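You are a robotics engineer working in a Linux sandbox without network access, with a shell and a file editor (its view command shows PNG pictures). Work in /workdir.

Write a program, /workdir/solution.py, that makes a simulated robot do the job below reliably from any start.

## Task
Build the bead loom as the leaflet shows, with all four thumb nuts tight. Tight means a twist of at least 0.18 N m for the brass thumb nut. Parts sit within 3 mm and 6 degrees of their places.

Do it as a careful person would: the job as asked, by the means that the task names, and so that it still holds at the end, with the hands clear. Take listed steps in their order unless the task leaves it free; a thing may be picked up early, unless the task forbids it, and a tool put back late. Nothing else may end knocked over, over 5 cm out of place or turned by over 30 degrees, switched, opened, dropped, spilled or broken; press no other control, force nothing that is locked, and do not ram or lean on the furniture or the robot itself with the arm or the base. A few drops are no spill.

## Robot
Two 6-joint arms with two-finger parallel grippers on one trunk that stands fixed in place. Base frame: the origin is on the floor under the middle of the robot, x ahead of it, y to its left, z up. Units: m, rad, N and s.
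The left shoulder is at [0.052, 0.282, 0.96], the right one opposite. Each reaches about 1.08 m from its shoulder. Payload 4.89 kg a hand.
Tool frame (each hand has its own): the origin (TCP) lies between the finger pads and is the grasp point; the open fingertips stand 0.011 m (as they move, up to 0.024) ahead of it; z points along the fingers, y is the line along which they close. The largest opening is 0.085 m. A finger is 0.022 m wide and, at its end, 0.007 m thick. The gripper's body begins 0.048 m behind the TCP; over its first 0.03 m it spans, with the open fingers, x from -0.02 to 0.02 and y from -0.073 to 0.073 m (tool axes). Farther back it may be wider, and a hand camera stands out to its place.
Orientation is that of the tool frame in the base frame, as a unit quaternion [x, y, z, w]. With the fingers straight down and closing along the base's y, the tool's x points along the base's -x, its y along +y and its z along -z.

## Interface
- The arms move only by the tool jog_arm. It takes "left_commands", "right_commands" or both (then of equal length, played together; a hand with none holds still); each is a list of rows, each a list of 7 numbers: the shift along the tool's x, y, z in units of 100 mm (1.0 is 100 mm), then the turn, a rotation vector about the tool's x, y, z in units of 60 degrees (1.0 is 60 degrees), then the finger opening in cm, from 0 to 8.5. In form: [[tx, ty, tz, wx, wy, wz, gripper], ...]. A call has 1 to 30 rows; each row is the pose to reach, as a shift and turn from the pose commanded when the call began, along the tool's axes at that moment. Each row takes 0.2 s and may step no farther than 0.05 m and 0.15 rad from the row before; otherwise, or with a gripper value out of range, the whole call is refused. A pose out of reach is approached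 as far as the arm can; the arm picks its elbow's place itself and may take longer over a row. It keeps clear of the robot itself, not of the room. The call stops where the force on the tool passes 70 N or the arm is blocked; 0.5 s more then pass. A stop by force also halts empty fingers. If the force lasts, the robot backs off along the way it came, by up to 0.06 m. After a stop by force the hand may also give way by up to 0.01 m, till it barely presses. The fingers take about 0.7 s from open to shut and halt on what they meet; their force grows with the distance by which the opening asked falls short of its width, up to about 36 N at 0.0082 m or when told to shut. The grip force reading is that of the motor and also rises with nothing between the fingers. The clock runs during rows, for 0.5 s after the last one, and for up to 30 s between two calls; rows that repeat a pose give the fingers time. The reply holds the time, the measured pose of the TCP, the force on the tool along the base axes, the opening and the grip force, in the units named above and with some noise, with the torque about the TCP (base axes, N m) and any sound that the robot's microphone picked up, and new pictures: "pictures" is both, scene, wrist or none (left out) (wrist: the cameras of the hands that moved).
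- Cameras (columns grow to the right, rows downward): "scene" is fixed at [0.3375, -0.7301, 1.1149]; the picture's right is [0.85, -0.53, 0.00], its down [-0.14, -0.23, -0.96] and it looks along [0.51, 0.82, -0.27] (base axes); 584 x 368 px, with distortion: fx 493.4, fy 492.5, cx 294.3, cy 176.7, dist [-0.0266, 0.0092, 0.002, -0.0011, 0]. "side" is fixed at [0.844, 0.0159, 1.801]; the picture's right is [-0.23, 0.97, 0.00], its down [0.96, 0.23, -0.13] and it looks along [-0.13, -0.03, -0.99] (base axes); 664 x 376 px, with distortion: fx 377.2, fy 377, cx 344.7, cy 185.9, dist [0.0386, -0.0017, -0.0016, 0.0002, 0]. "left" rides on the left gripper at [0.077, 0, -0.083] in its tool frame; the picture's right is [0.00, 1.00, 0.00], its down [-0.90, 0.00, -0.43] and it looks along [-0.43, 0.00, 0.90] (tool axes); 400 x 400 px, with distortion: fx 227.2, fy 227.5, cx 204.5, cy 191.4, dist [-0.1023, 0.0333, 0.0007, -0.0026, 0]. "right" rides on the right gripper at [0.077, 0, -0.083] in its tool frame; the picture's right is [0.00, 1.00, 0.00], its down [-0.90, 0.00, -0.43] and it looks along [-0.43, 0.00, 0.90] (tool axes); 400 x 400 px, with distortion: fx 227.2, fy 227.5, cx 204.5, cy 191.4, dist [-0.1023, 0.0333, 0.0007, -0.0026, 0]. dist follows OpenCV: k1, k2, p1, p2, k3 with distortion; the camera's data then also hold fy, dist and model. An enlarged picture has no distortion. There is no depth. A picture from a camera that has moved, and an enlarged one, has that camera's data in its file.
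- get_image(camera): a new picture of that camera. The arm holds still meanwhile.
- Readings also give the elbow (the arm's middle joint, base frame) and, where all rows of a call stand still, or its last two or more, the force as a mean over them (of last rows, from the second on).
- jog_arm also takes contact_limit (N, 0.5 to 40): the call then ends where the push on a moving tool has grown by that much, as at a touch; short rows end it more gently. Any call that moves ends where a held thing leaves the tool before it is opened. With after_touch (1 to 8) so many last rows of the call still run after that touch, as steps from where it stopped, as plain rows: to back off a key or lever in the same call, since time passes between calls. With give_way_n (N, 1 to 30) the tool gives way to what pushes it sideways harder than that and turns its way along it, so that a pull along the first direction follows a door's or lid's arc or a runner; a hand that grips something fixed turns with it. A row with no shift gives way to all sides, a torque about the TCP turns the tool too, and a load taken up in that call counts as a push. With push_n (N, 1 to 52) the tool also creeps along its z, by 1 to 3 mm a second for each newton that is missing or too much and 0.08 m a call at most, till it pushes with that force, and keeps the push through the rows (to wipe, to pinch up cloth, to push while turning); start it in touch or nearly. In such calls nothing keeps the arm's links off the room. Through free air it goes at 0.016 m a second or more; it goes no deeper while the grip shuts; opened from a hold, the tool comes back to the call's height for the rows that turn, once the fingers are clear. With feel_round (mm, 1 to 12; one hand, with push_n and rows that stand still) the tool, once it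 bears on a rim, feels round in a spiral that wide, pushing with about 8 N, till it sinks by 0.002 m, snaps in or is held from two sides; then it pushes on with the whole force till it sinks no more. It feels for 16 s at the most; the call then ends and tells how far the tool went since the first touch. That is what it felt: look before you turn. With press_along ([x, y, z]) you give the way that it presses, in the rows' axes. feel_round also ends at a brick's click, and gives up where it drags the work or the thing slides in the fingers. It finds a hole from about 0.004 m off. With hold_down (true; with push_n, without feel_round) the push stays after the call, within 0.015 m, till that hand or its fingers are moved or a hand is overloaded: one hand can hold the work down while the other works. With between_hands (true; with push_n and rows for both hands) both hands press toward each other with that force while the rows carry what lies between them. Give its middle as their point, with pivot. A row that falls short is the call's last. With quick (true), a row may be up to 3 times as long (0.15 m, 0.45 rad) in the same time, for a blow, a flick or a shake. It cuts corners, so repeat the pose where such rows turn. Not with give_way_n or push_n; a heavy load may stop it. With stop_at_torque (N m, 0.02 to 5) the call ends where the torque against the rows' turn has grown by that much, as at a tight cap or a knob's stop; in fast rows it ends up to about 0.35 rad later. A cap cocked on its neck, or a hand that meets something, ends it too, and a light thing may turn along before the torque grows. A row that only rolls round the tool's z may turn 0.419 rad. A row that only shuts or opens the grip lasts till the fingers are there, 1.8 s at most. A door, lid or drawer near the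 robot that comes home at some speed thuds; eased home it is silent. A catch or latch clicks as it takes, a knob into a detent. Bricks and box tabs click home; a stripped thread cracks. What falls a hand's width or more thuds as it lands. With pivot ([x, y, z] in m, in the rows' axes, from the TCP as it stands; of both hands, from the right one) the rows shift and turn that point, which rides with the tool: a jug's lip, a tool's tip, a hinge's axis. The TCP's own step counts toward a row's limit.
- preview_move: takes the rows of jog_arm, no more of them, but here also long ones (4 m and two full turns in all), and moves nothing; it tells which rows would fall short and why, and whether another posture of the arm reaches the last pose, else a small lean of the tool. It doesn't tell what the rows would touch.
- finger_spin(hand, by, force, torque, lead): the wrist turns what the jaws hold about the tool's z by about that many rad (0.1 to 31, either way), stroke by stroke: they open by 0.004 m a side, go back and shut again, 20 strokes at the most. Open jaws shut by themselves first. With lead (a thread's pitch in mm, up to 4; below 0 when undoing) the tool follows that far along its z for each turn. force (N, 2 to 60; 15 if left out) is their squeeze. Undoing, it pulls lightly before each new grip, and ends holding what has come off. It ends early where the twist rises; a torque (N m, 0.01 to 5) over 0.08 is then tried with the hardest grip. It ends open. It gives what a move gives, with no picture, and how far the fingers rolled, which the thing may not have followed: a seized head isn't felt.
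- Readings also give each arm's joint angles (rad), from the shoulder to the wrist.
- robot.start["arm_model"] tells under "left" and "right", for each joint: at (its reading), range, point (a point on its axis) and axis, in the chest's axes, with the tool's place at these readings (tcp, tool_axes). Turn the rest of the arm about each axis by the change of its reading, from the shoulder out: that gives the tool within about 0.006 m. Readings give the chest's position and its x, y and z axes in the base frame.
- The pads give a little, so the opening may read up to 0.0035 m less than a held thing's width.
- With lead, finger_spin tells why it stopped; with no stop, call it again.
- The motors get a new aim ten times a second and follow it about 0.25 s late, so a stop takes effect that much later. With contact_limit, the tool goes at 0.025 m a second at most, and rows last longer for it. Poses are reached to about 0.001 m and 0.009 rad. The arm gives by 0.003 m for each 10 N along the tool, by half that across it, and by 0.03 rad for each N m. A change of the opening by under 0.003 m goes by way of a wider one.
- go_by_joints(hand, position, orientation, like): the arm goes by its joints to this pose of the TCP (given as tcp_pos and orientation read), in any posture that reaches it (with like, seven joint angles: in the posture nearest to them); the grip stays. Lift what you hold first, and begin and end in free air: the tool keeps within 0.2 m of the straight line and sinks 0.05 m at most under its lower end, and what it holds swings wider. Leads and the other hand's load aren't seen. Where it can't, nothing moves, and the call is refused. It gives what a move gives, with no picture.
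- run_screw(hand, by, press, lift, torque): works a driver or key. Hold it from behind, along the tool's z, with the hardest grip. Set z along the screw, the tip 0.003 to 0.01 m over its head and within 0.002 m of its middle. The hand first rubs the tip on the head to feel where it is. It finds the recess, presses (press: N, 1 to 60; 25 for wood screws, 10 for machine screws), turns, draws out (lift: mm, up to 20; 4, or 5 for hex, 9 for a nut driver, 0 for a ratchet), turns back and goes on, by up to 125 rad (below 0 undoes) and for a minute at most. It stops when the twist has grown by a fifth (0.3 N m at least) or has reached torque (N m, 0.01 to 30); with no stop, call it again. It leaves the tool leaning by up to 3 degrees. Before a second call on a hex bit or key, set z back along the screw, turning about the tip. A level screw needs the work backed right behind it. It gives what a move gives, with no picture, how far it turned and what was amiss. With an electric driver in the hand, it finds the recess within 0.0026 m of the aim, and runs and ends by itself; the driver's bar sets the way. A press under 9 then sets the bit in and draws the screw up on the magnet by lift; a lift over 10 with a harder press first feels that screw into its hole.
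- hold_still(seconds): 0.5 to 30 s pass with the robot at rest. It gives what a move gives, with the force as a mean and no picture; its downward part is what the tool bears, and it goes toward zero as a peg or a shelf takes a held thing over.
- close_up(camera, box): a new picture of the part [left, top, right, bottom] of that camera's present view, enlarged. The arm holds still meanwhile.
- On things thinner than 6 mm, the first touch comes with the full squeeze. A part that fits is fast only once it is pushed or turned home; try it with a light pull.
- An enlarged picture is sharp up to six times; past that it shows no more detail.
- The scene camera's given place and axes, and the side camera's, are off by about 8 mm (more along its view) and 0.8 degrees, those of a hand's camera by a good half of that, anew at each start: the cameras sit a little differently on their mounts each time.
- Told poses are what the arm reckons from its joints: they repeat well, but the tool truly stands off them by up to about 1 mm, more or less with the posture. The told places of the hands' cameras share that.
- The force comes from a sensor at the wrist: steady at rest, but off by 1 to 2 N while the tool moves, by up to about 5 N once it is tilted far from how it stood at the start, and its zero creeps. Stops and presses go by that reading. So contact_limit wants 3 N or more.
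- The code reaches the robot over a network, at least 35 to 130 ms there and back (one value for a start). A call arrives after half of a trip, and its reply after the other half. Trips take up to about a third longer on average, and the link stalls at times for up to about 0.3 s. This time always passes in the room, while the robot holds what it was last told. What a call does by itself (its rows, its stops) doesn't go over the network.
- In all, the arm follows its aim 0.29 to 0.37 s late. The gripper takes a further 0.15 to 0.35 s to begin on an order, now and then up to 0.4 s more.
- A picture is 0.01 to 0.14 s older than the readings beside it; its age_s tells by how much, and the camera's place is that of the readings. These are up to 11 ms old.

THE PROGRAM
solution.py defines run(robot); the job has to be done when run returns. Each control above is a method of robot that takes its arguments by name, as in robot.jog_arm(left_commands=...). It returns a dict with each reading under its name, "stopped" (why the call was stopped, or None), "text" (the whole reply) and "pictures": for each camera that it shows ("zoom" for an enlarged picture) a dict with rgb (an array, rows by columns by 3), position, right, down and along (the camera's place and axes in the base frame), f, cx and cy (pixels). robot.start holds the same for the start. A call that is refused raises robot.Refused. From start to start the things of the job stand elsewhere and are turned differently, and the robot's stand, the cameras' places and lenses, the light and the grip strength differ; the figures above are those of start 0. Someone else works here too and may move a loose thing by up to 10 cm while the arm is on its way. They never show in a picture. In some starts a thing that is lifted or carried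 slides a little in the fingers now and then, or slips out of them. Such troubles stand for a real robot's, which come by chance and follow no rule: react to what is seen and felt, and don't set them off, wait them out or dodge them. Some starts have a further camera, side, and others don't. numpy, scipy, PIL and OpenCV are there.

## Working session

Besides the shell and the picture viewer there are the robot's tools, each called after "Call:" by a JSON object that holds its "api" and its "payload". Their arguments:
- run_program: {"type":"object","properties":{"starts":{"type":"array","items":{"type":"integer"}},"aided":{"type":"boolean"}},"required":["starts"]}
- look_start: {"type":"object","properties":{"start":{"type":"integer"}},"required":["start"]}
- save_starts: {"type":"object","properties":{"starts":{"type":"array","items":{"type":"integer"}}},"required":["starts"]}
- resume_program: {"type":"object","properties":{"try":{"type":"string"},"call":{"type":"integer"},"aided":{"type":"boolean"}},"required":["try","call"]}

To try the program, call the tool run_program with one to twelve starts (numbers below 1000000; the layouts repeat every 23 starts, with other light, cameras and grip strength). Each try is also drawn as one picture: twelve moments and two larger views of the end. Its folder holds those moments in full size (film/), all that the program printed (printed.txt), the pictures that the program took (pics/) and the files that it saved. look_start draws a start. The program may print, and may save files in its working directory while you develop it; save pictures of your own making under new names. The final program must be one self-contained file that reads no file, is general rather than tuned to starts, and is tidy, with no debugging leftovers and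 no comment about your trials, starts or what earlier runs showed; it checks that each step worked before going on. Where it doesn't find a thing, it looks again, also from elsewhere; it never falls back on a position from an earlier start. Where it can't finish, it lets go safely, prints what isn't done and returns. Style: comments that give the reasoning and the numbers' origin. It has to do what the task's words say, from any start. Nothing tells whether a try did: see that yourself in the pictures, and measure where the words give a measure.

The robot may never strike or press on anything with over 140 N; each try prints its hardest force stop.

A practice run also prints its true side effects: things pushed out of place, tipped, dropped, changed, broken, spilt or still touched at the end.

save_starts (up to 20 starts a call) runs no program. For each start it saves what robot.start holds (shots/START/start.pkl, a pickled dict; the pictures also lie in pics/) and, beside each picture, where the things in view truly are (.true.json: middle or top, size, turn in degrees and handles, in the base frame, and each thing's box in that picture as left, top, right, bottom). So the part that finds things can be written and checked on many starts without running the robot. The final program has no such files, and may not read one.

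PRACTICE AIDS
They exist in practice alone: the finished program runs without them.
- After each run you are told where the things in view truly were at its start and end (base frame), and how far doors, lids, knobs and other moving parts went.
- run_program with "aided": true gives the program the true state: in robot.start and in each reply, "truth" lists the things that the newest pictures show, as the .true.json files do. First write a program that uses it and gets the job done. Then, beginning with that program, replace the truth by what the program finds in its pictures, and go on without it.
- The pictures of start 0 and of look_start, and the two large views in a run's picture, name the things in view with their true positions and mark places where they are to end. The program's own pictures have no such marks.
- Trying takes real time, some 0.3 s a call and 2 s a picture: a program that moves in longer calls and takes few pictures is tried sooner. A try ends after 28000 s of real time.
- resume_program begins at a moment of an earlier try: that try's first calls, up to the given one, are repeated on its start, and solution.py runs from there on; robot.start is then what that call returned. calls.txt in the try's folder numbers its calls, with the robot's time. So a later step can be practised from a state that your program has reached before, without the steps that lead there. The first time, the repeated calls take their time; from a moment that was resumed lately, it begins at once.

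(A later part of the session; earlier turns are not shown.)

```bash
cd /workdir; cut -c1-190 runs/015_start3/log.txt | head -230
```

```text
> free_hands
  #1 t=1.8 L 2rows  [ 536.5  163.9 1112.5] F [ 0.   0.  -0.1] Tz -0.010 w 85.3 j 0.24 
  #2 t=4.3 L 9rows  [ 459.5  419.9 1010.2] F [ 0.4 -0.5 -0.2] Tz 0.010 w 85.3 j -0.34 
  #3 t=5.5 R 2rows  [ 633.2 -289.9 1017.5] F [ 1.2 -0.1 -0.6] Tz -0.020 w 85.3 j -0.01 
  #4 t=7.8 R 8rows  [ 460.3 -419.1 1010.1] F [0.5 0.2 0.4] Tz -0.010 w 85.3 j -0.34 
> find_bench
  > survey T[810.  30. 750.]/-0.0/0.0
    #5 t=12.0 L 10rows  [745.1 390.6 969.4] F [-0.1 -0.1  0. ] Tz 0.000 w 85.3 j -0.14 
    #6 t=None get_image {'camera': 'left'}
    #7 t=14.9 L 10rows  [798.6 259.8 944.8] F [0.2 0.3 0. ] Tz 0.000 w 85.3 j 0.78 
    #8 t=None get_image {'camera': 'left'}
    #9 t=17.8 L 10rows  [745.3 220.4 970.1] F [ 0.3 -0.3  0.2] Tz 0.000 w 85.3 j 0.09 
    #10 t=None get_image {'camera': 'left'}
    #11 t=19.9 L 6rows  [744.6  50.4 970.5] F [ 0.3  0.2 -0.1] Tz 0.010 w 85.3 j 0.31 
    #12 t=None get_image {'camera': 'left'}
    #13 t=23.0 L 11rows  [796.4 151.3 944.1] F [ 0.  -0.5 -0.2] Tz 0.030 w 85.3 j -0.79 
    #14 t=None get_image {'camera': 'left'}
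    #15 t=26.7 L 14rows  [ 460.6  420.1 1009.9] F [ 0.6 -0.4 -0.1] Tz 0.000 w 85.3 j -0.34 
    #16 t=29.6 R 10rows  [ 744.7 -331.3  969.5] F [0.7 0.3 0.1] Tz -0.030 w 85.3 j -0.06 
    #17 t=None get_image {'camera': 'right'}
    #18 t=32.5 R 10rows  [ 798.2 -200.   944.1] F [0.7 0.  0. ] Tz 0.010 w 85.3 j 0.86 
    #19 t=None get_image {'camera': 'right'}
    #20 t=35.5 R 10rows  [ 744.7 -161.7  969.6] F [ 0.8 -0.2  0.6] Tz -0.010 w 85.3 j 0.17 
    #21 t=None get_image {'camera': 'right'}
    #22 t=37.6 R 6rows  [744.6   9.  970.2] F [ 1.2 -0.4  0.9] Tz -0.010 w 85.3 j 0.38 
    #23 t=None get_image {'camera': 'right'}
    #24 t=40.7 R 11rows  [797.8 -92.3 942.6] F [0.7 1.  0.1] Tz 0.020 w 85.3 j -0.71 
    #25 t=None get_image {'camera': 'right'}
> take_stock .
  > refit_loom . = 0.6283 base@[875.8  25.  750.5] yaw 89.5 tilt 0.0 s=0.63 err [0.8 0.  0.5] true yaw -90.0 tilt 0
  > sits_in 0 . = 0.0006 
    side@[811.6 214.5 775.5] yaw 0.0 tilt 0.0 s=0.81 err [ 1.6 -0.5  0.5] true yaw 0.0 tilt 0
    side@[811.5 269.5 775.5] yaw 0.0 tilt 0.0 s=0.80 err [ 1.5 -0.5  0.5] true yaw 0.0 tilt 0
    dish@[678.6  80.6 759.5] yaw 167.4 tilt 0.0 s=0.82 err [ 1.6 -0.4  0.5] true yaw 168.0 tilt 0
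    rail@[ 809.8 -213.9  762.5] yaw 0.1 tilt 0.0 s=0.65 err [-0.2  1.1  0.5] true yaw 0.0 tilt 0
    rail@[ 809.7 -164.1  762.5] yaw -0.0 tilt 0.0 s=0.66 err [-0.3  0.9  0.5] true yaw 0.0 tilt 0
    roller@[751.3 333.9 766.5] yaw -0.0 tilt 0.0 s=0.75 err [ 1.3 -0.1  0.5] true yaw -90.0 tilt 15
    roller@[885.7 333.3 766.5] yaw -0.3 tilt 0.0 s=0.75 err [ 0.7 -0.7  0.5] true yaw -90.0 tilt 15
    coil bar@[ 749.9 -278.4  766.5] yaw -0.2 tilt 0.0 s=0.58 err [-0.1  2.6  0.5] true yaw -90.0 tilt 15
    coil bar@[ 882.9 -278.4  766.5] yaw -0.1 tilt 0.0 s=0.49 err [-2.1  2.6  0.5] true yaw -90.0 tilt 15
    nut@[619.7 -38.5 747.5] yaw -0.1 tilt 0.0 s=0.76 err [0.7 0.5 0.5] true yaw 55.0 tilt 0
    nut@[ 623.4 -158.1  747.5] yaw -0.1 tilt 0.0 s=0.74 err [0.4 0.9 0.5] true yaw -83.0 tilt 0
    nut@[ 613.6 -109.2  747.5] yaw -0.1 tilt 0.0 s=0.74 err [0.6 0.8 0.5] true yaw 49.0 tilt 0
    nut@[767.1 153.6 757.5] yaw -0.8 tilt 0.0 s=0.81 err [ 1.1 -0.4  0.5] true yaw 133.0 tilt 0
> move_base T[805.6  17.5 750.5]/90.0/0.0
  > relocate [left nut@[767.1 153.6 757.5] yaw -0.8 tilt 0.0 s=0.81 err [ 1.1 -0.4  0.5] true yaw 133.0 tilt 0 cost 0.00 lean 0.00]
    > fetch [left nut@[767.1 153.6 757.5] yaw -0.8 tilt 0.0 s=0.81 err [ 1.1 -0.4  0.5] true yaw 133.0 tilt 0 cost 0.00 lean 0.00]
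      #26 t=56.4 R 15rows  [ 460.6 -420.3 1009.8] F [ 0.1  0.6 -0.8] Tz -0.020 w 85.3 j -0.34 
      #27 t=60.4 L 16rows  [767. 154. 806.] F [ 0.2 -0.1 -0.3] Tz 0.020 w 42.4 j -0.10 
      > sight left nut@[767.1 153.6 757.5] yaw -0.8 tilt 0.0 s=0.81 err [ 1.1 -0.4  0.5] true yaw 133.0 tilt 0
        #28 t=None close_up {'camera': 'left', 'box': [142, 148, 264, 269]}
      < sight = T[767.5 153.9 757.5]/-0.1/0.0 err [ 1.5 -0.1  0.5] true yaw 133.0 tilt 0
      #29 t=61.9 L 2rows  [767.2 153.9 791.7] F [ 0.4 -0.2  0.5] Tz 0.030 w 42.4 j -0.10 
      > take [left nut@[767.5 153.9 757.5] yaw -0.1 tilt 0.0 s=0.81 err [ 1.5 -0.1  0.5] true yaw 133.0 tilt 0 cost 0.00 lean 0.00] T[767.5 153.9 779. ]/164.2/0.0
        #30 t=63.4 L 4rows {'contact_limit': 4} [767.5 153.8 779.5] F [-0.1 -0.2  0.2] Tz 0.020 w 42.4 j -0.10 
        #31 t=65.0 L 1rows  [767.4 153.8 779.2] F [-0.2  0.3  0.1] Tz 0.010 w 26.0 j -0.10 
      #32 t=66.3 L 3rows  [767.4 153.7 791.2] F [ 0.  -0.1 -1.3] Tz 0.000 w 26.0 j -0.10 
    < fetch = True 
    > set_down left T[710.8 145.6 779. ]/165.0/0.0
      #33 t=68.5 L 7rows  [710.8 145.7 876. ] F [ 0.4 -0.3 -0.3] Tz 0.000 w 26.0 j -0.05 
      #34 t=73.1 L 19rows {'contact_limit': 4} [711.  145.6 784.9] F [-0.2 -0.3 -0.3] Tz 0.030 w 26.0 j -0.05 
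      #35 t=74.9 L 6rows {'contact_limit': 4} [710.7 145.9 779.1] F [ 0.1 -0.4  0.5] Tz 0.010 w 26.0 j -0.05 STOP stopped in row 6 (left hand): the force on the tool changed by as much
      #36 t=76.2 L 1rows  [710.7 146.  779.1] F [-0.3 -0.2  0. ] Tz 0.020 w 35.6 j -0.05 
      #37 t=78.0 L 5rows  [711.2 145.7 871. ] F [ 0.  -0.3 -0.4] Tz -0.010 w 35.6 j -0.05 
      > sight left nut@[710.9 145.6 757.4] yaw -15.0 tilt 0.0 s=0.81 err [ 0.9 -0.4  0.4] true yaw 134.0 tilt 0
        #38 t=None close_up {'camera': 'left', 'box': [160, 129, 248, 216]}
      < sight = T[711.6 146.2 757.5]/-0.0/0.0 err [1.6 0.2 0.5] true yaw 134.0 tilt 0
> move_base T[805.6  17.5 750.5]/90.0/0.0
  > relocate [left base@[875.8  25.  750.5] yaw 89.5 tilt 0.0 s=0.63 err [0.8 0.  0.5] true yaw -90.0 tilt 0 cost 0.00 lean 0.00]
    > fetch [left base@[875.8  25.  750.5] yaw 89.5 tilt 0.0 s=0.63 err [0.8 0.  0.5] true yaw -90.0 tilt 0 cost 0.00 lean 0.00]
      #39 t=81.1 L 9rows  [835.3 -24.7 875.9] F [-0.4  0.1 -0.3] Tz 0.010 w 29.6 j -0.31 
      > sight left base@[875.8  25.  750.5] yaw 89.5 tilt 0.0 s=0.63 err [0.8 0.  0.5] true yaw -90.0 tilt 0
        #40 t=None get_image {'camera': 'left'}
      < sight = T[876.5  25.  750.5]/90.0/0.0 err [ 1.5 -0.   0.5] true yaw -90.0 tilt 0
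      #41 t=82.4 L 2rows  [836.2 -24.8 860.9] F [-0.2 -0.1 -0.3] Tz 0.010 w 29.6 j -0.30 
      > take [left base@[876.5  25.  750.5] yaw 90.0 tilt 0.0 s=0.63 err [ 1.5 -0.   0.5] true yaw -90.0 tilt 0 cost 0.00 lean 0.00] T[836.5 -25.1 812.5]/141.4/0.0
        #42 t=85.8 L 13rows {'contact_limit': 4} [836.5 -24.7 812.8] F [-0.1  0.1 -0.1] Tz 0.010 w 29.6 j -0.30 
        #43 t=87.3 L 1rows  [836.3 -25.  812.8] F [-1.4 -1.5  0.4] Tz 0.010 w 6.0 j -0.30 
      #44 t=88.8 L 3rows  [836.3 -25.  823.8] F [-0.5 -0.1 -5.1] Tz -0.010 w 6.0 j -0.30 
    < fetch = True 
    > set_down left T[765.6 -32.4 812.5]/141.3/0.0
      #45 t=90.8 L 6rows  [765.2 -32.1 824.6] F [ 0.2  0.  -4.4] Tz 0.020 w 6.0 j -0.27 
      #46 t=91.9 L 2rows {'contact_limit': 4} [765.1 -32.1 818.7] F [ 0.1 -0.4 -4.5] Tz 0.000 w 6.0 j -0.27 
      #47 t=93.8 L 6rows {'contact_limit': 4} [765.1 -32.4 812.9] F [ 0.  -0.4 -2. ] Tz -0.020 w 6.0 j -0.26 STOP stopped in row 6 (left hand): the force on the tool changed by as much
      #48 t=95.4 L 1rows  [765.2 -32.3 813.1] F [0.4 0.  0. ] Tz 0.010 w 16.1 j -0.27 
      #49 t=96.9 L 4rows  [765.7 -32.3 871.2] F [ 0.3  0.2 -0.6] Tz 0.010 w 16.1 j -0.27 
      > sight left base@[805.8  17.4 750.2] yaw 90.0 tilt 0.0 s=0.63 err [ 1.8 -0.6  0.2] true yaw -90.0 tilt 0
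        #50 t=None get_image {'camera': 'left'}
      < sight = T[805.4  18.1 750.5]/90.3/0.0 err [1.4 0.1 0.5] true yaw -90.0 tilt 0
> fetch [left dish@[678.6  80.6 759.5] yaw 167.4 tilt 0.0 s=0.82 err [ 1.6 -0.4  0.5] true yaw 168.0 tilt 0 cost 0.00 lean 0.00]
  #51 t=101.1 L 11rows  [679.   81.  803.4] F [0.1 0.  0.2] Tz 0.010 w 75.7 j 0.08 
  > sight left dish@[678.6  80.6 759.5] yaw 167.4 tilt 0.0 s=0.82 err [ 1.6 -0.4  0.5] true yaw 168.0 tilt 0
    #52 t=None close_up {'camera': 'left', 'box': [70, 78, 336, 345]}
  < sight = T[678.3  80.9 759.5]/167.5/0.0 err [ 1.3 -0.1  0.5] true yaw 168.0 tilt 0
  #53 t=102.5 L 2rows  [678.2  81.5 788.7] F [ 0.3  0.  -0.4] Tz 0.020 w 75.7 j 0.09 
  > take [left dish@[678.3  80.9 759.5] yaw 167.5 tilt 0.0 s=0.82 err [ 1.3 -0.1  0.5] true yaw 168.0 tilt 0 cost 0.00 lean 0.00] T[678.3  80.9 773. ]/167.5/0.0
    #54 t=104.0 L 4rows {'contact_limit': 4} [678.2  81.4 772.3] F [-0.3 -0.1  0. ] Tz 0.030 w 75.7 j 0.09 
    #55 t=106.2 L 1rows  [678.1  81.3 772.6] F [0.  0.3 0. ] Tz 0.030 w 55.9 j 0.09 
  #56 t=107.5 L 3rows  [678.2  81.4 784.8] F [ 0.   0.3 -1. ] Tz 0.010 w 55.9 j 0.09 
< fetch = True 
> insert [left dish@[678.3  80.9 759.5] yaw 167.5 tilt 0.0 s=0.82 err [  1.3  -1.1 -11.5] true yaw 168.0 tilt 0 cost 0.00 lean 0.00] 0
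  #57 t=111.9 L 18rows  [804.8  18.4 871.4] F [-0.1 -0.1 -0.8] Tz 0.020 w 55.9 j -1.23 
  > align left T[ 0.  0. 26.]/180.0/0.0
    #58 t=None get_image {'camera': 'left'}
    > see_held left . = dish@[805.6  18.4 858. ] yaw -89.3 tilt 0.3 s=0.86 err [ 1.6 -0.6  1. ] true yaw 91.0 tilt 0 
    > refit_loom . . = 0.7676 base@[805.5  18.  750.5] yaw 90.2 tilt 0.0 s=0.63 err [ 1.5 -0.   0.5] true yaw -90.0 tilt 0
  < align = T[804.7  18.  790. ]/90.0/0.1 
  > seat left T[804.7  18.  790. ]/90.0/0.1 0.0070
    #59 t=113.4 L 3rows  [804.5  17.9 800.6] F [-0.2 -0.2 -0.6] Tz 0.020 w 55.9 j -1.23 
    #60 t=116.2 L 10rows {'contact_limit': 4} [805.4  17.7 790.3] F [-0.7 -0.5  1.2] Tz 0.000 w 55.9 j -1.24 STOP stopped in row 10 (left hand): the force on the tool changed by as muc
  < seat = True 
  #61 t=117.6 L 1rows  [805.4  17.7 790.3] F [-0.4 -0.1  0. ] Tz 0.020 w 65.5 j -1.24 
  #62 t=119.4 L 5rows  [804.9  18.2 870.6] F [-0.3 -0.5 -0.4] Tz 0.020 w 65.5 j -1.24 
  #63 t=None get_image {'camera': 'left'}
  > refit_loom . . = 0.8755 base@[805.6  17.8 750.5] yaw 90.3 tilt 0.0 s=0.63 err [ 1.6 -0.2  0.5] true yaw -90.0 tilt 0
  > sits_in 0 . = 0.8400 
> fetch [left side@[811.5 269.5 775.5] yaw 0.0 tilt 0.0 s=0.80 err [ 1.5 -0.5  0.5] true yaw 0.0 tilt 0 cost 0.00 lean 0.00]
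  #64 t=124.8 L 20rows  [811.9 269.6 842.2] F [-0.4  0.  -0.1] Tz 0.010 w 39.5 j 0.02 
  > sight left side@[811.5 269.5 775.5] yaw 0.0 tilt 0.0 s=0.80 err [ 1.5 -0.5  0.5] true yaw 0.0 tilt 0
    #65 t=None get_image {'camera': 'left'}
  < sight = T[811.2 269.8 775.5]/-0.1/0.0 err [ 1.2 -0.2  0.5] true yaw 0.0 tilt 0
  #66 t=126.2 L 2rows  [811.  269.7 827. ] F [-0.2 -0.1  0. ] Tz 0.010 w 39.5 j 0.02 
  > take [left side@[811.2 269.8 775.5] yaw -0.1 tilt 0.0 s=0.80 err [ 1.2 -0.2  0.5] true yaw 0.0 tilt 0 cost 0.00 lean 0.00] T[811.2 269.8 799.5]/179.9/0.0
    #67 t=128.5 L 8rows {'contact_limit': 4} [811.4 269.7 798.7] F [-0.1  0.  -0.2] Tz 0.030 w 39.5 j 0.02 
    #68 t=130.1 L 1rows  [811.5 269.7 798.7] F [ 0.   0.3 -0.2] Tz 0.030 w 16.1 j 0.02 
  #69 t=131.4 L 3rows  [811.6 269.8 810.9] F [-0.3  0.  -2.3] Tz 0.020 w 16.1 j 0.02 
< fetch = True 
> insert [left side@[811.2 269.8 775.5] yaw -0.1 tilt 0.0 s=0.80 err [  1.2  -0.2 -11.5] true yaw 0.0 tilt 0 cost 0.00 lean 0.00] 1
  #70 t=136.0 L 19rows  [845.6  17.6 895.2] F [-0.2  0.2 -2.3] Tz 0.020 w 16.1 j -1.24 
  > align left T[ -0. -40.  42.]/180.0/0.0
    #71 t=None get_image {'camera': 'left'}
    > see_held left . = side@[846.7  18.3 872.1] yaw -89.3 tilt 0.2 s=0.77 err [1.7 0.3 1.1] true yaw -89.0 tilt 0 
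    > refit_loom . . = 0.8182 base@[806.5  18.1 750.5] yaw 90.1 tilt 0.0 s=0.63 err [2.5 0.1 0.5] true yaw -90.0 tilt 0
  < align = T[845.3  17.6 815.7]/90.1/0.0 
  > seat left T[845.3  17.6 815.7]/90.1/0.0 0.0662
    #72 t=137.3 L 2rows  [846.2  17.6 885.6] F [-0.3 -0.5 -1.5] Tz 0.020 w 16.1 j -1.25 
    #73 t=140.0 L 9rows {'contact_limit': 4} [845.5  17.5 871. ] F [-0.2 -0.5 -0.1] Tz 0.010 w 16.1 j -1.24 STOP stopped in row 9 (left hand): the force on the tool changed by as much
    > wiggle left 0.0010
      #74 t=144.3 L 18rows {'push_n': 4} [845.4  17.9 871. ] F [-2.7  0.3  2.1] Tz 0.120 w 16.1 j -1.25 
    #75 t=145.7 L 2rows {'contact_limit': 4} [845.2  17.9 871. ] F [-0.7 -0.2  0.5] Tz 0.040 w 16.1 j -1.25 STOP stopped in row 2 (left hand): the force on the tool changed by as much
    > wiggle left 0.0017
      #76 t=150.1 L 18rows {'push_n': 4} [845.4  17.8 861.3] F [-0.4 -1.3 -1.8] Tz 0.040 w 16.1 j -1.25 
    #77 t=152.6 L 9rows {'contact_limit': 4} [845.7  17.8 820.7] F [-0.5  0.  -1. ] Tz 0.030 w 16.1 j -1.25 
    #78 t=154.7 L 7rows {'contact_limit': 4} [845.6  17.7 815.9] F [-0.8  0.   0. ] Tz -0.010 w 16.1 j -1.25 STOP stopped in row 7 (left hand): the force on the tool changed by as much
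  < seat = True 
  #79 t=156.1 L 1rows  [845.6  17.7 815.9] F [-0.2 -0.1  0. ] Tz 0.030 w 26.0 j -1.25 
  #80 t=157.6 L 4rows  [845.5  17.4 871.4] F [-0.2  0.  -0.7] Tz 0.030 w 26.0 j -1.25 
  #81 t=None get_image {'camera': 'left'}
  > refit_loom . . = 0.8611 base@[806.7  17.8 750.5] yaw 89.9 tilt 0.0 s=0.63 err [ 1.7 -0.2  0.5] true yaw -90.0 tilt 0
  > sits_in 1 . = 0.7116 
> fetch [left side@[811.6 214.5 775.5] yaw 0.0 tilt 0.0 s=0.81 err [ 1.6 -0.5  0.5] true yaw 0.0 tilt 0 cost 0.00 lean 0.00]
  #82 t=162.2 L 18rows  [812.1 214.8 842. ] F [-0.5 -0.8 -0.3] Tz 0.020 w 40.0 j 0.09 
  > sight left side@[811.6 214.5 775.5] yaw 0.0 tilt 0.0 s=0.81 err [ 1.6 -0.5  0.5] true yaw 0.0 tilt 0
    #83 t=None get_image {'camera': 'left'}
  < sight = T[811.3 214.8 775.5]/-0.1/0.0 err [ 1.3 -0.2  0.5] true yaw 0.0 tilt 0
  #84 t=163.6 L 2rows  [811.  214.8 827.4] F [ 0.  -0.7  0.1] Tz 0.010 w 40.0 j 0.09 
  > take [left side@[811.3 214.8 775.5] yaw -0.1 tilt 0.0 s=0.81 err [ 1.3 -0.2  0.5] true yaw 0.0 tilt 0 cost 0.00 lean 0.00] T[811.3 214.8 799.5]/179.9/0.0
    #85 t=165.9 L 8rows {'contact_limit': 4} [810.9 215.  799.4] F [-0.3  0.2  0. ] Tz 0.020 w 40.0 j 0.09 
    #86 t=167.5 L 1rows  [811.  215.  799.4] F [ 0.3 -0.2 -0.5] Tz 0.020 w 16.1 j 0.09 
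  #87 t=168.9 L 3rows  [810.8 214.7 810.9] F [ 0.  -0.2 -1.9] Tz 0.010 w 16.1 j 0.09 
< fetch = True 
> insert [left side@[811.3 214.8 775.5] yaw -0.1 tilt 0.0 s=0.81 err [  1.3  -0.2 -10.5] true yaw 0.0 tilt 0 cost 0.00 lean 0.00] 2
  #88 t=173.6 L 20rows  [766.8  18.  896.1] F [-0.2 -0.5 -1.8] Tz 0.020 w 16.1 j -1.22 
  > align left T[ 0. 40. 42.]/180.0/0.0
    #89 t=None get_image {'camera': 'left'}
    > see_held left . = side@[767.7  18.1 872.1] yaw -90.1 tilt 0.1 s=0.85 err [1.7 0.1 0.1] true yaw -90.0 tilt 0 
    > refit_loom . . = 0.8490 base@[806.6  17.8 750.5] yaw 90.0 tilt 0.0 s=0.63 err [ 1.6 -0.2  0.5] true yaw -90.0 tilt 0
  < align = T[765.7  17.7 816.5]/90.1/0.0 
  > seat left T[765.7  17.7 816.5]/90.1/0.0 0.0662
    #90 t=175.0 L 2rows  [765.9  17.4 886.6] F [ 0.1 -0.1 -1.1] Tz 0.030 w 16.1 j -1.22 
    #91 t=177.6 L 9rows {'contact_limit': 4} [765.6  17.5 869. ] F [ 0.2  0.2 -1.4] Tz 0.010 w 16.1 j -1.22 
    #92 t=180.3 L 10rows {'contact_limit': 4} [766.   17.4 822.3] F [-0.2 -0.2 -1.5] Tz 0.020 w 16.1 j -1.22 
    #93 t=182.5 L 7rows {'contact_limit': 4} [765.8  17.2 816.8] F [-0.7 -0.3 -0.3] Tz -0.010 w 16.1 j -1.22 STOP stopped in row 7 (left hand): the force on the tool changed by as much
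  < seat = True 
  #94 t=183.8 L 1rows  [765.8  17.2 816.8] F [-0.2  0.1 -0.4] Tz 0.020 w 26.0 j -1.22 
  #95 t=185.4 L 4rows  [765.9  17.9 871.1] F [-0.1 -0.1 -0.6] Tz 0.000 w 26.0 j -1.22 
  #96 t=None get_image {'camera': 'left'}
  > refit_loom . . = 0.8310 base@[806.6  18.1 750.5] yaw 90.0 tilt 0.0 s=0.63 err [1.6 0.1 0.5] true yaw -90.0 tilt 0
  > sits_in 2 . = 0.7385 
> fetch [left roller@[885.7 333.3 766.5] yaw -0.3 tilt 0.0 s=0.75 err [ 0.7 -0.7  0.5] true yaw -90.0 tilt 15 cost 0.08 lean 0.00]
  #97 t=190.8 L 20rows  [877.6 333.8 818.6] F [-0.2  0.  -0.3] Tz 0.030 w 40.0 j -0.06 
  > sight left roller@[885.7 333.3 766.5] yaw -0.3 tilt 0.0 s=0.75 err [ 0.7 -0.7  0.5] true yaw -90.0 tilt 15
    #98 t=None close_up {'camera': 'left', 'box': [102, 114, 306, 317]}
  < sight = T[886.1 334.3 766.5]/-0.0/0.0 err [1.1 0.3 0.5] true yaw -90.0 tilt 15
  #99 t=192.2 L 2rows  [877.8 333.9 804.5] F [-0.2 -0.3 -0.4] Tz 0.030 w 40.0 j -0.06 
  > take [left roller@[886.1 334.3 766.5] yaw -0.0 tilt 0.0 s=0.75 err [1.1 0.3 0.5] true yaw -90.0 tilt 15 cost 0.08 lean 0.00] T[878.1 334.3 783.3]/180.0/0.0
    #100 t=194.1 L 6rows {'contact_limit': 4} [878.4 334.5 782.6] F [-0.1  0.2 -0.1] Tz 0.000 w 40.0 j -0.06 
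    #101 t=195.7 L 1rows  [878.4 334.4 782.5] F [ 0.   0.2 -0.4] Tz -0.010 w 21.3 j -0.06 
  #102 t=197.0 L 3rows  [878.5 334.1 794.9] F [-0.1 -0.4 -1. ] Tz 0.020 w 21.3 j -0.06 
< fetch = True 
> insert [left roller@[886.1 334.3 766.5] yaw -0.0 tilt 0.0 s=0.75 err [  1.1   0.3 -11.5] true yaw -91.0 tilt 18 cost 0.08 lean 0.00] 3
  #103 t=201.4 L 18rows  [799.1 -93.6 874.3] F [-0.3  0.1 -0.8] Tz 0.010 w 21.3 j 0.45 
  > align left T[-112.    0.   41.]/-90.0/0.0
    #104 t=None get_image {'camera': 'left'}
    > see_held left . = roller@[807.  -93.3 858.2] yaw -0.4 tilt 0.1 s=0.74 err [1.  0.7 0.2] true yaw -90.0 tilt 18 
    > refit_loom . . = 0.8255 base@[806.   17.9 750.5] yaw 90.2 tilt 0.0 s=0.63 err [ 1.  -0.1  0.5] true yaw -90.0 tilt 0
  < align = T[798.5 -94.5 807.6]/-179.6/0.1 
  > seat left T[798.5 -94.5 807.6]/-179.6/0.1 0.0370
Traceback (most recent call last):
  File "solution.py", line 1761, in run
    try: _run(proxy)
         ~~~~^^^^^^^
  File "solution.py", line 1675, in run
    job.build()
    ~~~~~~~~~^^
  File "solution.py", line 1661, in build
    self.step()
    ~~~~~~~~~^^
  File "solution.py", line 1620, in step
    (self.start_nut if shape is NUT else self.insert)(transfer, index)
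    ~~~~~~~~~~~~~~~~~~~~~~~~~~~~~~~~~~~~~~~~~~~~~~~~~^^^^^^^^^^^^^^^^^
  File "solution.py", line 1742, in g
    try: r = f(self, *a, **k)
             ~^^^^^^^^^^^^^^^
  File "solution.py", line 1501, in insert
    if self.seat(arm, drop, place.entry):
       ~~~~~~~~~^^^^^^^^^^^^^^^^^^^^^^^^
  File "solution.py", line 1742, in g
    try: r = f(self, *a, **k)
             ~^^^^^^^^^^^^^^^
  File "solution.py", line 1480, in seat
    stages = [(entry - 14 * MM, 2 * MM), (5 * MM, 5 * MM)] * (entry > 20 * MM) + [(-4 * MM, 1.5 * MM)]
             ~~~~~~~~~~~~~~~~~~~~~~~~~~~~~~~~~~~~~~~~~~~~~~^~~~~~~~~~~~~~~~~~~
TypeError: can't multiply sequence by non-int of type 'numpy.bool'
```

```bash
cd /workdir; grep -v '^ *#' runs/015_start6/log.txt | cut -c1-170 | head -120; echo; grep STOP runs/015_start6/log.txt | cut -c1-150
```

```text
> free_hands
> find_bench
  > survey T[810.  70. 750.]/-0.0/0.0
> take_stock .
  > refit_loom . = 0.7360 base@[875.   73.6 750.6] yaw 89.7 tilt 0.0 s=0.74 err [ 0.  -1.4  0.6] true yaw -90.0 tilt 0
  > sits_in 0 . = 0.0019 
    side@[810.3 319.4 775.6] yaw -0.1 tilt 0.0 s=0.83 err [ 0.3 -0.6  0.6] true yaw 0.0 tilt 0
    side@[810.1 264.4 775.6] yaw -0.1 tilt 0.0 s=0.75 err [ 0.1 -0.6  0.6] true yaw 0.0 tilt 0
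    dish@[750.4  80.3 759.6] yaw 86.3 tilt 0.0 s=0.78 err [-0.6 -1.7  0.6] true yaw 87.0 tilt 0
    rail@[ 809.  -116.7  762.6] yaw -0.1 tilt 0.0 s=0.99 err [-1.  -1.7  0.6] true yaw 0.0 tilt 0
    rail@[ 809.  -166.5  762.6] yaw -0.0 tilt 0.0 s=0.85 err [-1.  -1.5  0.6] true yaw 0.0 tilt 0
    roller@[750.1 383.7 766.6] yaw 0.4 tilt 0.0 s=0.76 err [ 0.1 -0.3  0.6] true yaw -90.0 tilt 15
    roller@[884.4 383.4 766.6] yaw -0.5 tilt 0.0 s=0.68 err [-0.6 -0.6  0.6] true yaw -90.0 tilt 15
    coil bar@[ 883.4 -232.5  766.6] yaw -0.3 tilt 0.0 s=0.62 err [-1.6 -1.5  0.6] true yaw -90.0 tilt 15
    coil bar@[ 749.  -232.6  766.6] yaw 0.5 tilt 0.0 s=0.61 err [-1.  -1.6  0.6] true yaw -90.0 tilt 15
    nut@[626.7 -84.6 747.6] yaw -0.0 tilt 0.0 s=0.81 err [-1.3 -1.6  0.6] true yaw -165.0 tilt 0
    nut@[661.4  41.4 757.6] yaw -0.1 tilt 0.0 s=0.73 err [-0.6 -0.6  0.6] true yaw 22.0 tilt 0
    nut@[767.3 -33.6 757.6] yaw -0.5 tilt 0.0 s=0.81 err [-0.7 -1.6  0.6] true yaw 97.0 tilt 0
    nut@[667.5 179.3 757.6] yaw -0.4 tilt 0.0 s=0.71 err [-0.5 -0.7  0.6] true yaw -20.0 tilt 0
> move_base T[774.3  65.9 750.6]/90.0/0.0
  > relocate [left dish@[750.4  80.3 759.6] yaw 86.3 tilt 0.0 s=0.78 err [-0.6 -1.7  0.6] true yaw 87.0 tilt 0 cost 0.00 lean 0.00]
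    > fetch [left dish@[750.4  80.3 759.6] yaw 86.3 tilt 0.0 s=0.78 err [-0.6 -1.7  0.6] true yaw 87.0 tilt 0 cost 0.00 lean 0.00]
      > sight left dish@[750.4  80.3 759.6] yaw 86.3 tilt 0.0 s=0.78 err [-0.6 -1.7  0.6] true yaw 87.0 tilt 0
      < sight = T[750.7  80.7 759.6]/86.9/0.0 err [-0.3 -1.3  0.6] true yaw 87.0 tilt 0
      > take [left dish@[750.7  80.7 759.6] yaw 86.9 tilt 0.0 s=0.78 err [-0.3 -1.3  0.6] true yaw 87.0 tilt 0 cost 0.00 lean 0.00] T[750.7  80.7 773.1]/86.9/0.0
    < fetch = True 
    > set_down left T[749.4 493.9 763.1]/180.0/0.0
      > sight left dish@[749.4 493.9 749.4] yaw -0.0 tilt 0.0 s=0.78 err [ 1.4 -0.1  0.4] true yaw -180.0 tilt 0
      < sight = T[748.9 494.4 749.6]/0.4/0.0 err [0.9 0.4 0.6] true yaw -180.0 tilt 0
> move_base T[774.3  65.9 750.6]/90.0/0.0
  > relocate [left nut@[767.3 -33.6 757.6] yaw -0.5 tilt 0.0 s=0.81 err [-0.7 -1.6  0.6] true yaw 97.0 tilt 0 cost 0.00 lean 0.00]
    > fetch [left nut@[767.3 -33.6 757.6] yaw -0.5 tilt 0.0 s=0.81 err [-0.7 -1.6  0.6] true yaw 97.0 tilt 0 cost 0.00 lean 0.00]
      > sight left nut@[767.3 -33.6 757.6] yaw -0.5 tilt 0.0 s=0.81 err [-0.7 -1.6  0.6] true yaw 97.0 tilt 0
      < sight = T[768.4 -32.4 761.1]/-107.0/11.7 err [ 0.4 -0.4  4.1] true yaw 97.0 tilt 0
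    < fetch = False 
> move_base T[774.3  65.9 750.6]/90.0/0.0
  > relocate [left nut@[768.4 -32.4 761.1] yaw -107.0 tilt 11.7 s=0.81 err [ 0.4 -0.4  4.1] true yaw 97.0 tilt 0 cost 0.00 lean 0.20]
    > fetch [left nut@[768.4 -32.4 761.1] yaw -107.0 tilt 11.7 s=0.81 err [ 0.4 -0.4  4.1] true yaw 97.0 tilt 0 cost 0.00 lean 0.20]
      > sight left nut@[768.4 -32.4 761.1] yaw -107.0 tilt 11.7 s=0.81 err [ 0.4 -0.4  4.1] true yaw 97.0 tilt 0
      < sight = T[768.4 -32.7 757.6]/-0.0/0.0 err [ 0.4 -0.7  0.6] true yaw 97.0 tilt 0
    < fetch = False 
> move_base T[774.3  65.9 750.6]/90.0/0.0
  > relocate [left nut@[768.4 -32.7 757.6] yaw -0.0 tilt 0.0 s=0.81 err [ 0.4 -0.7  0.6] true yaw 97.0 tilt 0 cost 0.00 lean 0.00]
    > fetch [left nut@[768.4 -32.7 757.6] yaw -0.0 tilt 0.0 s=0.81 err [ 0.4 -0.7  0.6] true yaw 97.0 tilt 0 cost 0.00 lean 0.00]
      > sight left nut@[768.4 -32.7 757.6] yaw -0.0 tilt 0.0 s=0.81 err [ 0.4 -0.7  0.6] true yaw 97.0 tilt 0
      < sight = T[768.4 -32.7 757.6]/-0.0/0.0 err [ 0.4 -0.7  0.6] true yaw 97.0 tilt 0
      > take [left nut@[768.4 -32.7 757.6] yaw -0.0 tilt 0.0 s=0.81 err [ 0.4 -0.7  0.6] true yaw 97.0 tilt 0 cost 0.00 lean 0.00] T[768.4 -32.7 779.1]/150.0/0.0
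    < fetch = True 
    > set_down left T[669.3 -26.1 779.1]/150.0/0.0
      > sight left nut@[669.3 -26.1 758.4] yaw -30.0 tilt 0.0 s=0.81 err [ 0.3 -1.1  1.4] true yaw 98.0 tilt 0
      < sight = T[669.6 -26.3 757.6]/-0.0/0.0 err [ 0.6 -1.3  0.6] true yaw 98.0 tilt 0
> move_base T[774.3  65.9 750.6]/90.0/0.0
  > relocate [left base@[875.   73.6 750.6] yaw 89.7 tilt 0.0 s=0.74 err [ 0.  -1.4  0.6] true yaw -90.0 tilt 0 cost 0.00 lean 0.00]
    > fetch [left base@[875.   73.6 750.6] yaw 89.7 tilt 0.0 s=0.74 err [ 0.  -1.4  0.6] true yaw -90.0 tilt 0 cost 0.00 lean 0.00]
      > sight left base@[875.   73.6 750.6] yaw 89.7 tilt 0.0 s=0.74 err [ 0.  -1.4  0.6] true yaw -90.0 tilt 0
      < sight = T[875.2  74.3 750.6]/90.0/0.0 err [ 0.2 -0.7  0.6] true yaw -90.0 tilt 0
      > take [left base@[875.2  74.3 750.6] yaw 90.0 tilt 0.0 s=0.74 err [ 0.2 -0.7  0.6] true yaw -90.0 tilt 0 cost 0.00 lean 0.00] T[835.3  24.3 812.6]/141.4/0.0
    < fetch = True 
    > set_down left T[734.3  15.9 812.6]/141.3/0.0
      > sight left base@[774.3  65.9 750.7] yaw 90.0 tilt 0.0 s=0.74 err [ 1.3 -1.1  0.7] true yaw -88.0 tilt 0
      < sight = T[773.5  66.2 750.6]/91.5/0.0 err [ 0.5 -0.8  0.6] true yaw -88.0 tilt 0
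> fetch [left dish@[748.9 494.4 749.6] yaw 0.4 tilt 0.0 s=0.78 err [0.9 0.4 0.6] true yaw -180.0 tilt 0 cost 0.00 lean 0.00]
  > sight left dish@[748.9 494.4 749.6] yaw 0.4 tilt 0.0 s=0.78 err [0.9 0.4 0.6] true yaw -180.0 tilt 0
  < sight = T[749.1 494.2 749.6]/0.3/0.0 err [1.1 0.2 0.6] true yaw -180.0 tilt 0
  > take [left dish@[749.1 494.2 749.6] yaw 0.3 tilt 0.0 s=0.78 err [1.1 0.2 0.6] true yaw -180.0 tilt 0 cost 0.00 lean 0.00] T[749.1 494.2 763.1]/-179.7/0.0
< fetch = True 
> insert [left dish@[749.1 494.2 749.6] yaw 0.3 tilt 0.0 s=0.78 err [  1.1   0.2 -10.4] true yaw -180.0 tilt 0 cost 0.00 lean 0.00] 0
  > align left T[ 0.  0. 26.]/180.0/0.0
    > see_held left . = dish@[773.4  65.1 857.7] yaw -88.3 tilt 0.2 s=0.97 err [-0.6 -1.9  0.7] true yaw 92.0 tilt 0 
    > refit_loom . . = 0.8015 base@[772.7  66.4 750.6] yaw 91.5 tilt 0.0 s=0.74 err [-0.3 -0.6  0.6] true yaw -88.0 tilt 0
  < align = T[773.   67.6 790.7]/91.8/0.0 
  > seat left T[773.   67.6 790.7]/91.8/0.0 0.0070
  < seat = True 
  > refit_loom . . = 0.9042 base@[772.6  66.5 750.6] yaw 91.6 tilt 0.0 s=0.74 err [-0.4 -0.5  0.6] true yaw -88.0 tilt 0
  > sits_in 0 . = 0.9253 
> fetch [left side@[810.1 264.4 775.6] yaw -0.1 tilt 0.0 s=0.75 err [ 0.1 -0.6  0.6] true yaw 0.0 tilt 0 cost 0.00 lean 0.00]
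  > sight left side@[810.1 264.4 775.6] yaw -0.1 tilt 0.0 s=0.75 err [ 0.1 -0.6  0.6] true yaw 0.0 tilt 0
  < sight = T[810.7 264.4 775.6]/-0.1/0.0 err [ 0.7 -0.6  0.6] true yaw 0.0 tilt 0
  > take [left side@[810.7 264.4 775.6] yaw -0.1 tilt 0.0 s=0.75 err [ 0.7 -0.6  0.6] true yaw 0.0 tilt 0 cost 0.00 lean 0.00] T[810.7 264.4 799.5]/179.9/0.0
< fetch = True 
> insert [left side@[810.7 264.4 775.6] yaw -0.1 tilt 0.0 s=0.75 err [  0.7  -0.6 -11.4] true yaw 0.0 tilt 0 cost 0.00 lean 0.00] 1
  > align left T[ -0. -40.  42.]/180.0/0.0
    > see_held left . = side@[812.   67.7 873. ] yaw -88.3 tilt 0.1 s=0.77 err [-1.  -1.3  1. ] true yaw -88.0 tilt 0 
    > refit_loom . . = 0.9160 base@[772.5  66.6 750.6] yaw 91.6 tilt 0.0 s=0.74 err [-0.5 -0.4  0.6] true yaw -88.0 tilt 0
  < align = T[813.   67.4 816.5]/91.6/0.1 
  > seat left T[813.   67.4 816.5]/91.6/0.1 0.0662
  < seat = True 
  > refit_loom . . = 0.8977 base@[772.7  66.3 750.6] yaw 91.6 tilt 0.0 s=0.74 err [-0.3 -0.7  0.6] true yaw -88.0 tilt 0
  > sits_in 1 . = 0.6538 
> fetch [left side@[810.3 319.4 775.6] yaw -0.1 tilt 0.0 s=0.83 err [ 0.3 -0.6  0.6] true yaw 0.0 tilt 0 cost 0.00 lean 0.00]
  > sight left side@[810.3 319.4 775.6] yaw -0.1 tilt 0.0 s=0.83 err [ 0.3 -0.6  0.6] true yaw 0.0 tilt 0
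  < sight = T[811.  319.5 775.6]/-0.1/0.0 err [ 1.  -0.5  0.6] true yaw 0.0 tilt 0
  > take [left side@[811.  319.5 775.6] yaw -0.1 tilt 0.0 s=0.83 err [ 1.  -0.5  0.6] true yaw 0.0 tilt 0 cost 0.00 lean 0.00] T[811.  319.5 799.5]/179.9/0.0
< fetch = True 
> insert [left side@[811.  319.5 775.6] yaw -0.1 tilt 0.0 s=0.83 err [  1.   -0.5 -10.4] true yaw 0.0 tilt 0 cost 0.00 lean 0.00] 2
  > align left T[ 0. 40. 42.]/-180.0/0.0
    > see_held left . = side@[732.7  65.1 872.2] yaw -88.0 tilt 0.1 s=0.78 err [-0.3 -0.9  1.2] true yaw -88.0 tilt 0 
    > refit_loom . . = 0.8145 base@[773.2  66.6 750.6] yaw 91.5 tilt 0.0 s=0.74 err [ 0.2 -0.4  0.6] true yaw -88.0 tilt 0
  < align = T[733.7  65.4 816.5]/91.4/0.0 
  > seat left T[733.7  65.4 816.5]/91.4/0.0 0.0662
    > wiggle left 0.0010
    > wiggle left 0.0017
  < seat = False 
  > align left T[ 0. 40. 42.]/-180.0/0.0
    > see_held left . = side@[734.   65.4 875. ] yaw -88.6 tilt 3.7 s=0.81 err [-0.  -0.6  1. ] true yaw -89.0 tilt 4 
    > refit_loom . . = 0.8108 base@[772.1  67.3 750.6] yaw 91.3 tilt 0.0 s=0.74 err [ 0.1 -0.7  0.6] true yaw -89.0 tilt 0
  < align = T[732.2  67.4 815.7]/91.3/3.5 
  > seat left T[732.2  67.4 815.7]/91.3/3.5 0.0662
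  < seat = True 
  > refit_loom . . = 0.6604 base@[772.1  67.2 750.6] yaw 91.2 tilt 0.0 s=0.74 err [ 0.1 -0.8  0.6] true yaw -89.0 tilt 0
  > sits_in 2 . = 0.6429 
> fetch [left roller@[884.4 383.4 766.6] yaw -0.5 tilt 0.0 s=0.68 err [-0.6 -0.6  0.6] true yaw -90.0 tilt 15 cost 0.00 lean 0.00]
  > sight left roller@[884.4 383.4 766.6] yaw -0.5 tilt 0.0 s=0.68 err [-0.6 -0.6  0.6] true yaw -90.0 tilt 15
  < sight = T[885.5 383.6 766.6]/-0.0/0.0 err [ 0.5 -0.4  0.6] true yaw -90.0 tilt 15
  > take [left roller@[885.5 383.6 766.6] yaw -0.0 tilt 0.0 s=0.68 err [ 0.5 -0.4  0.6] true yaw -90.0 tilt 15 cost 0.00 lean 0.00] T[885.5 383.6 783.3]/180.0/0.0
< fetch = True 
> insert [left roller@[885.5 383.6 766.6] yaw -0.0 tilt 0.0 s=0.68 err [  0.5  -0.4 -11.4] true yaw -90.0 tilt 16 cost 0.00 lean 0.00] 3
  > align left T[-112.   -0.   41.]/-90.0/0.0
    > see_held left . = roller@[774.6 -45.3 858.6] yaw 1.4 tilt 0.1 s=0.77 err [ 0.6 -0.3  0.6] true yaw -89.0 tilt 16 
    > refit_loom . . = 0.7656 base@[772.3  67.6 750.6] yaw 91.4 tilt 0.0 s=0.74 err [ 0.3 -0.4  0.6] true yaw -89.0 tilt 0

      #35 t=97.5 L 6rows {'contact_limit': 4} [749.4 494.  763.7] F [-0.5  0.4  1.3] Tz 0.030 w 56.2 j -0.30 STOP stopped in row 6 (left hand): the fo
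      #51 t=129.6 L 6rows {'contact_limit': 4} [669.2 -26.1 777.9] F [0.1 0.4 0.8] Tz 0.010 w 25.6 j -0.07 STOP stopped in row 6 (left hand): the forc
      #63 t=148.0 L 6rows {'contact_limit': 4} [734.5  15.5 812.6] F [-0.1 -0.1 -1.8] Tz 0.010 w 6.1 j -0.30 STOP stopped in row 6 (left hand): the fo
    #76 t=172.6 L 11rows {'contact_limit': 4} [773.2  67.4 790.4] F [-0.2 -0.1  0.5] Tz -0.010 w 56.2 j -1.25 STOP stopped in row 11 (left hand): the 
    #91 t=200.4 L 7rows {'contact_limit': 4} [813.4  67.5 816.6] F [0.1 0.1 0.2] Tz -0.040 w 15.8 j -1.26 STOP stopped in row 7 (left hand): the force
    #104 t=222.7 L 9rows {'contact_limit': 4} [733.9  65.5 872.3] F [-0.2  0.2  0.7] Tz 0.020 w 15.8 j -1.24 STOP stopped in row 9 (left hand): the fo
    #107 t=229.3 L 10rows {'contact_limit': 4} [733.7  64.6 867.5] F [-0.6 -1.4 -3.9] Tz -0.020 w 15.8 j -1.24 STOP stopped in row 2 (left hand): the 
    #109 t=234.8 L 10rows {'contact_limit': 4} [734.1  64.8 864.5] F [ 0.3  0.4 -4.4] Tz 0.030 w 15.8 j -1.23 STOP stopped in row 2 (left hand): the f
    #116 t=246.7 L 7rows {'contact_limit': 4} [732.5  66.7 815.8] F [-0.3  0.   0. ] Tz 0.000 w 15.8 j -1.26 STOP stopped in row 7 (left hand): the fo
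```

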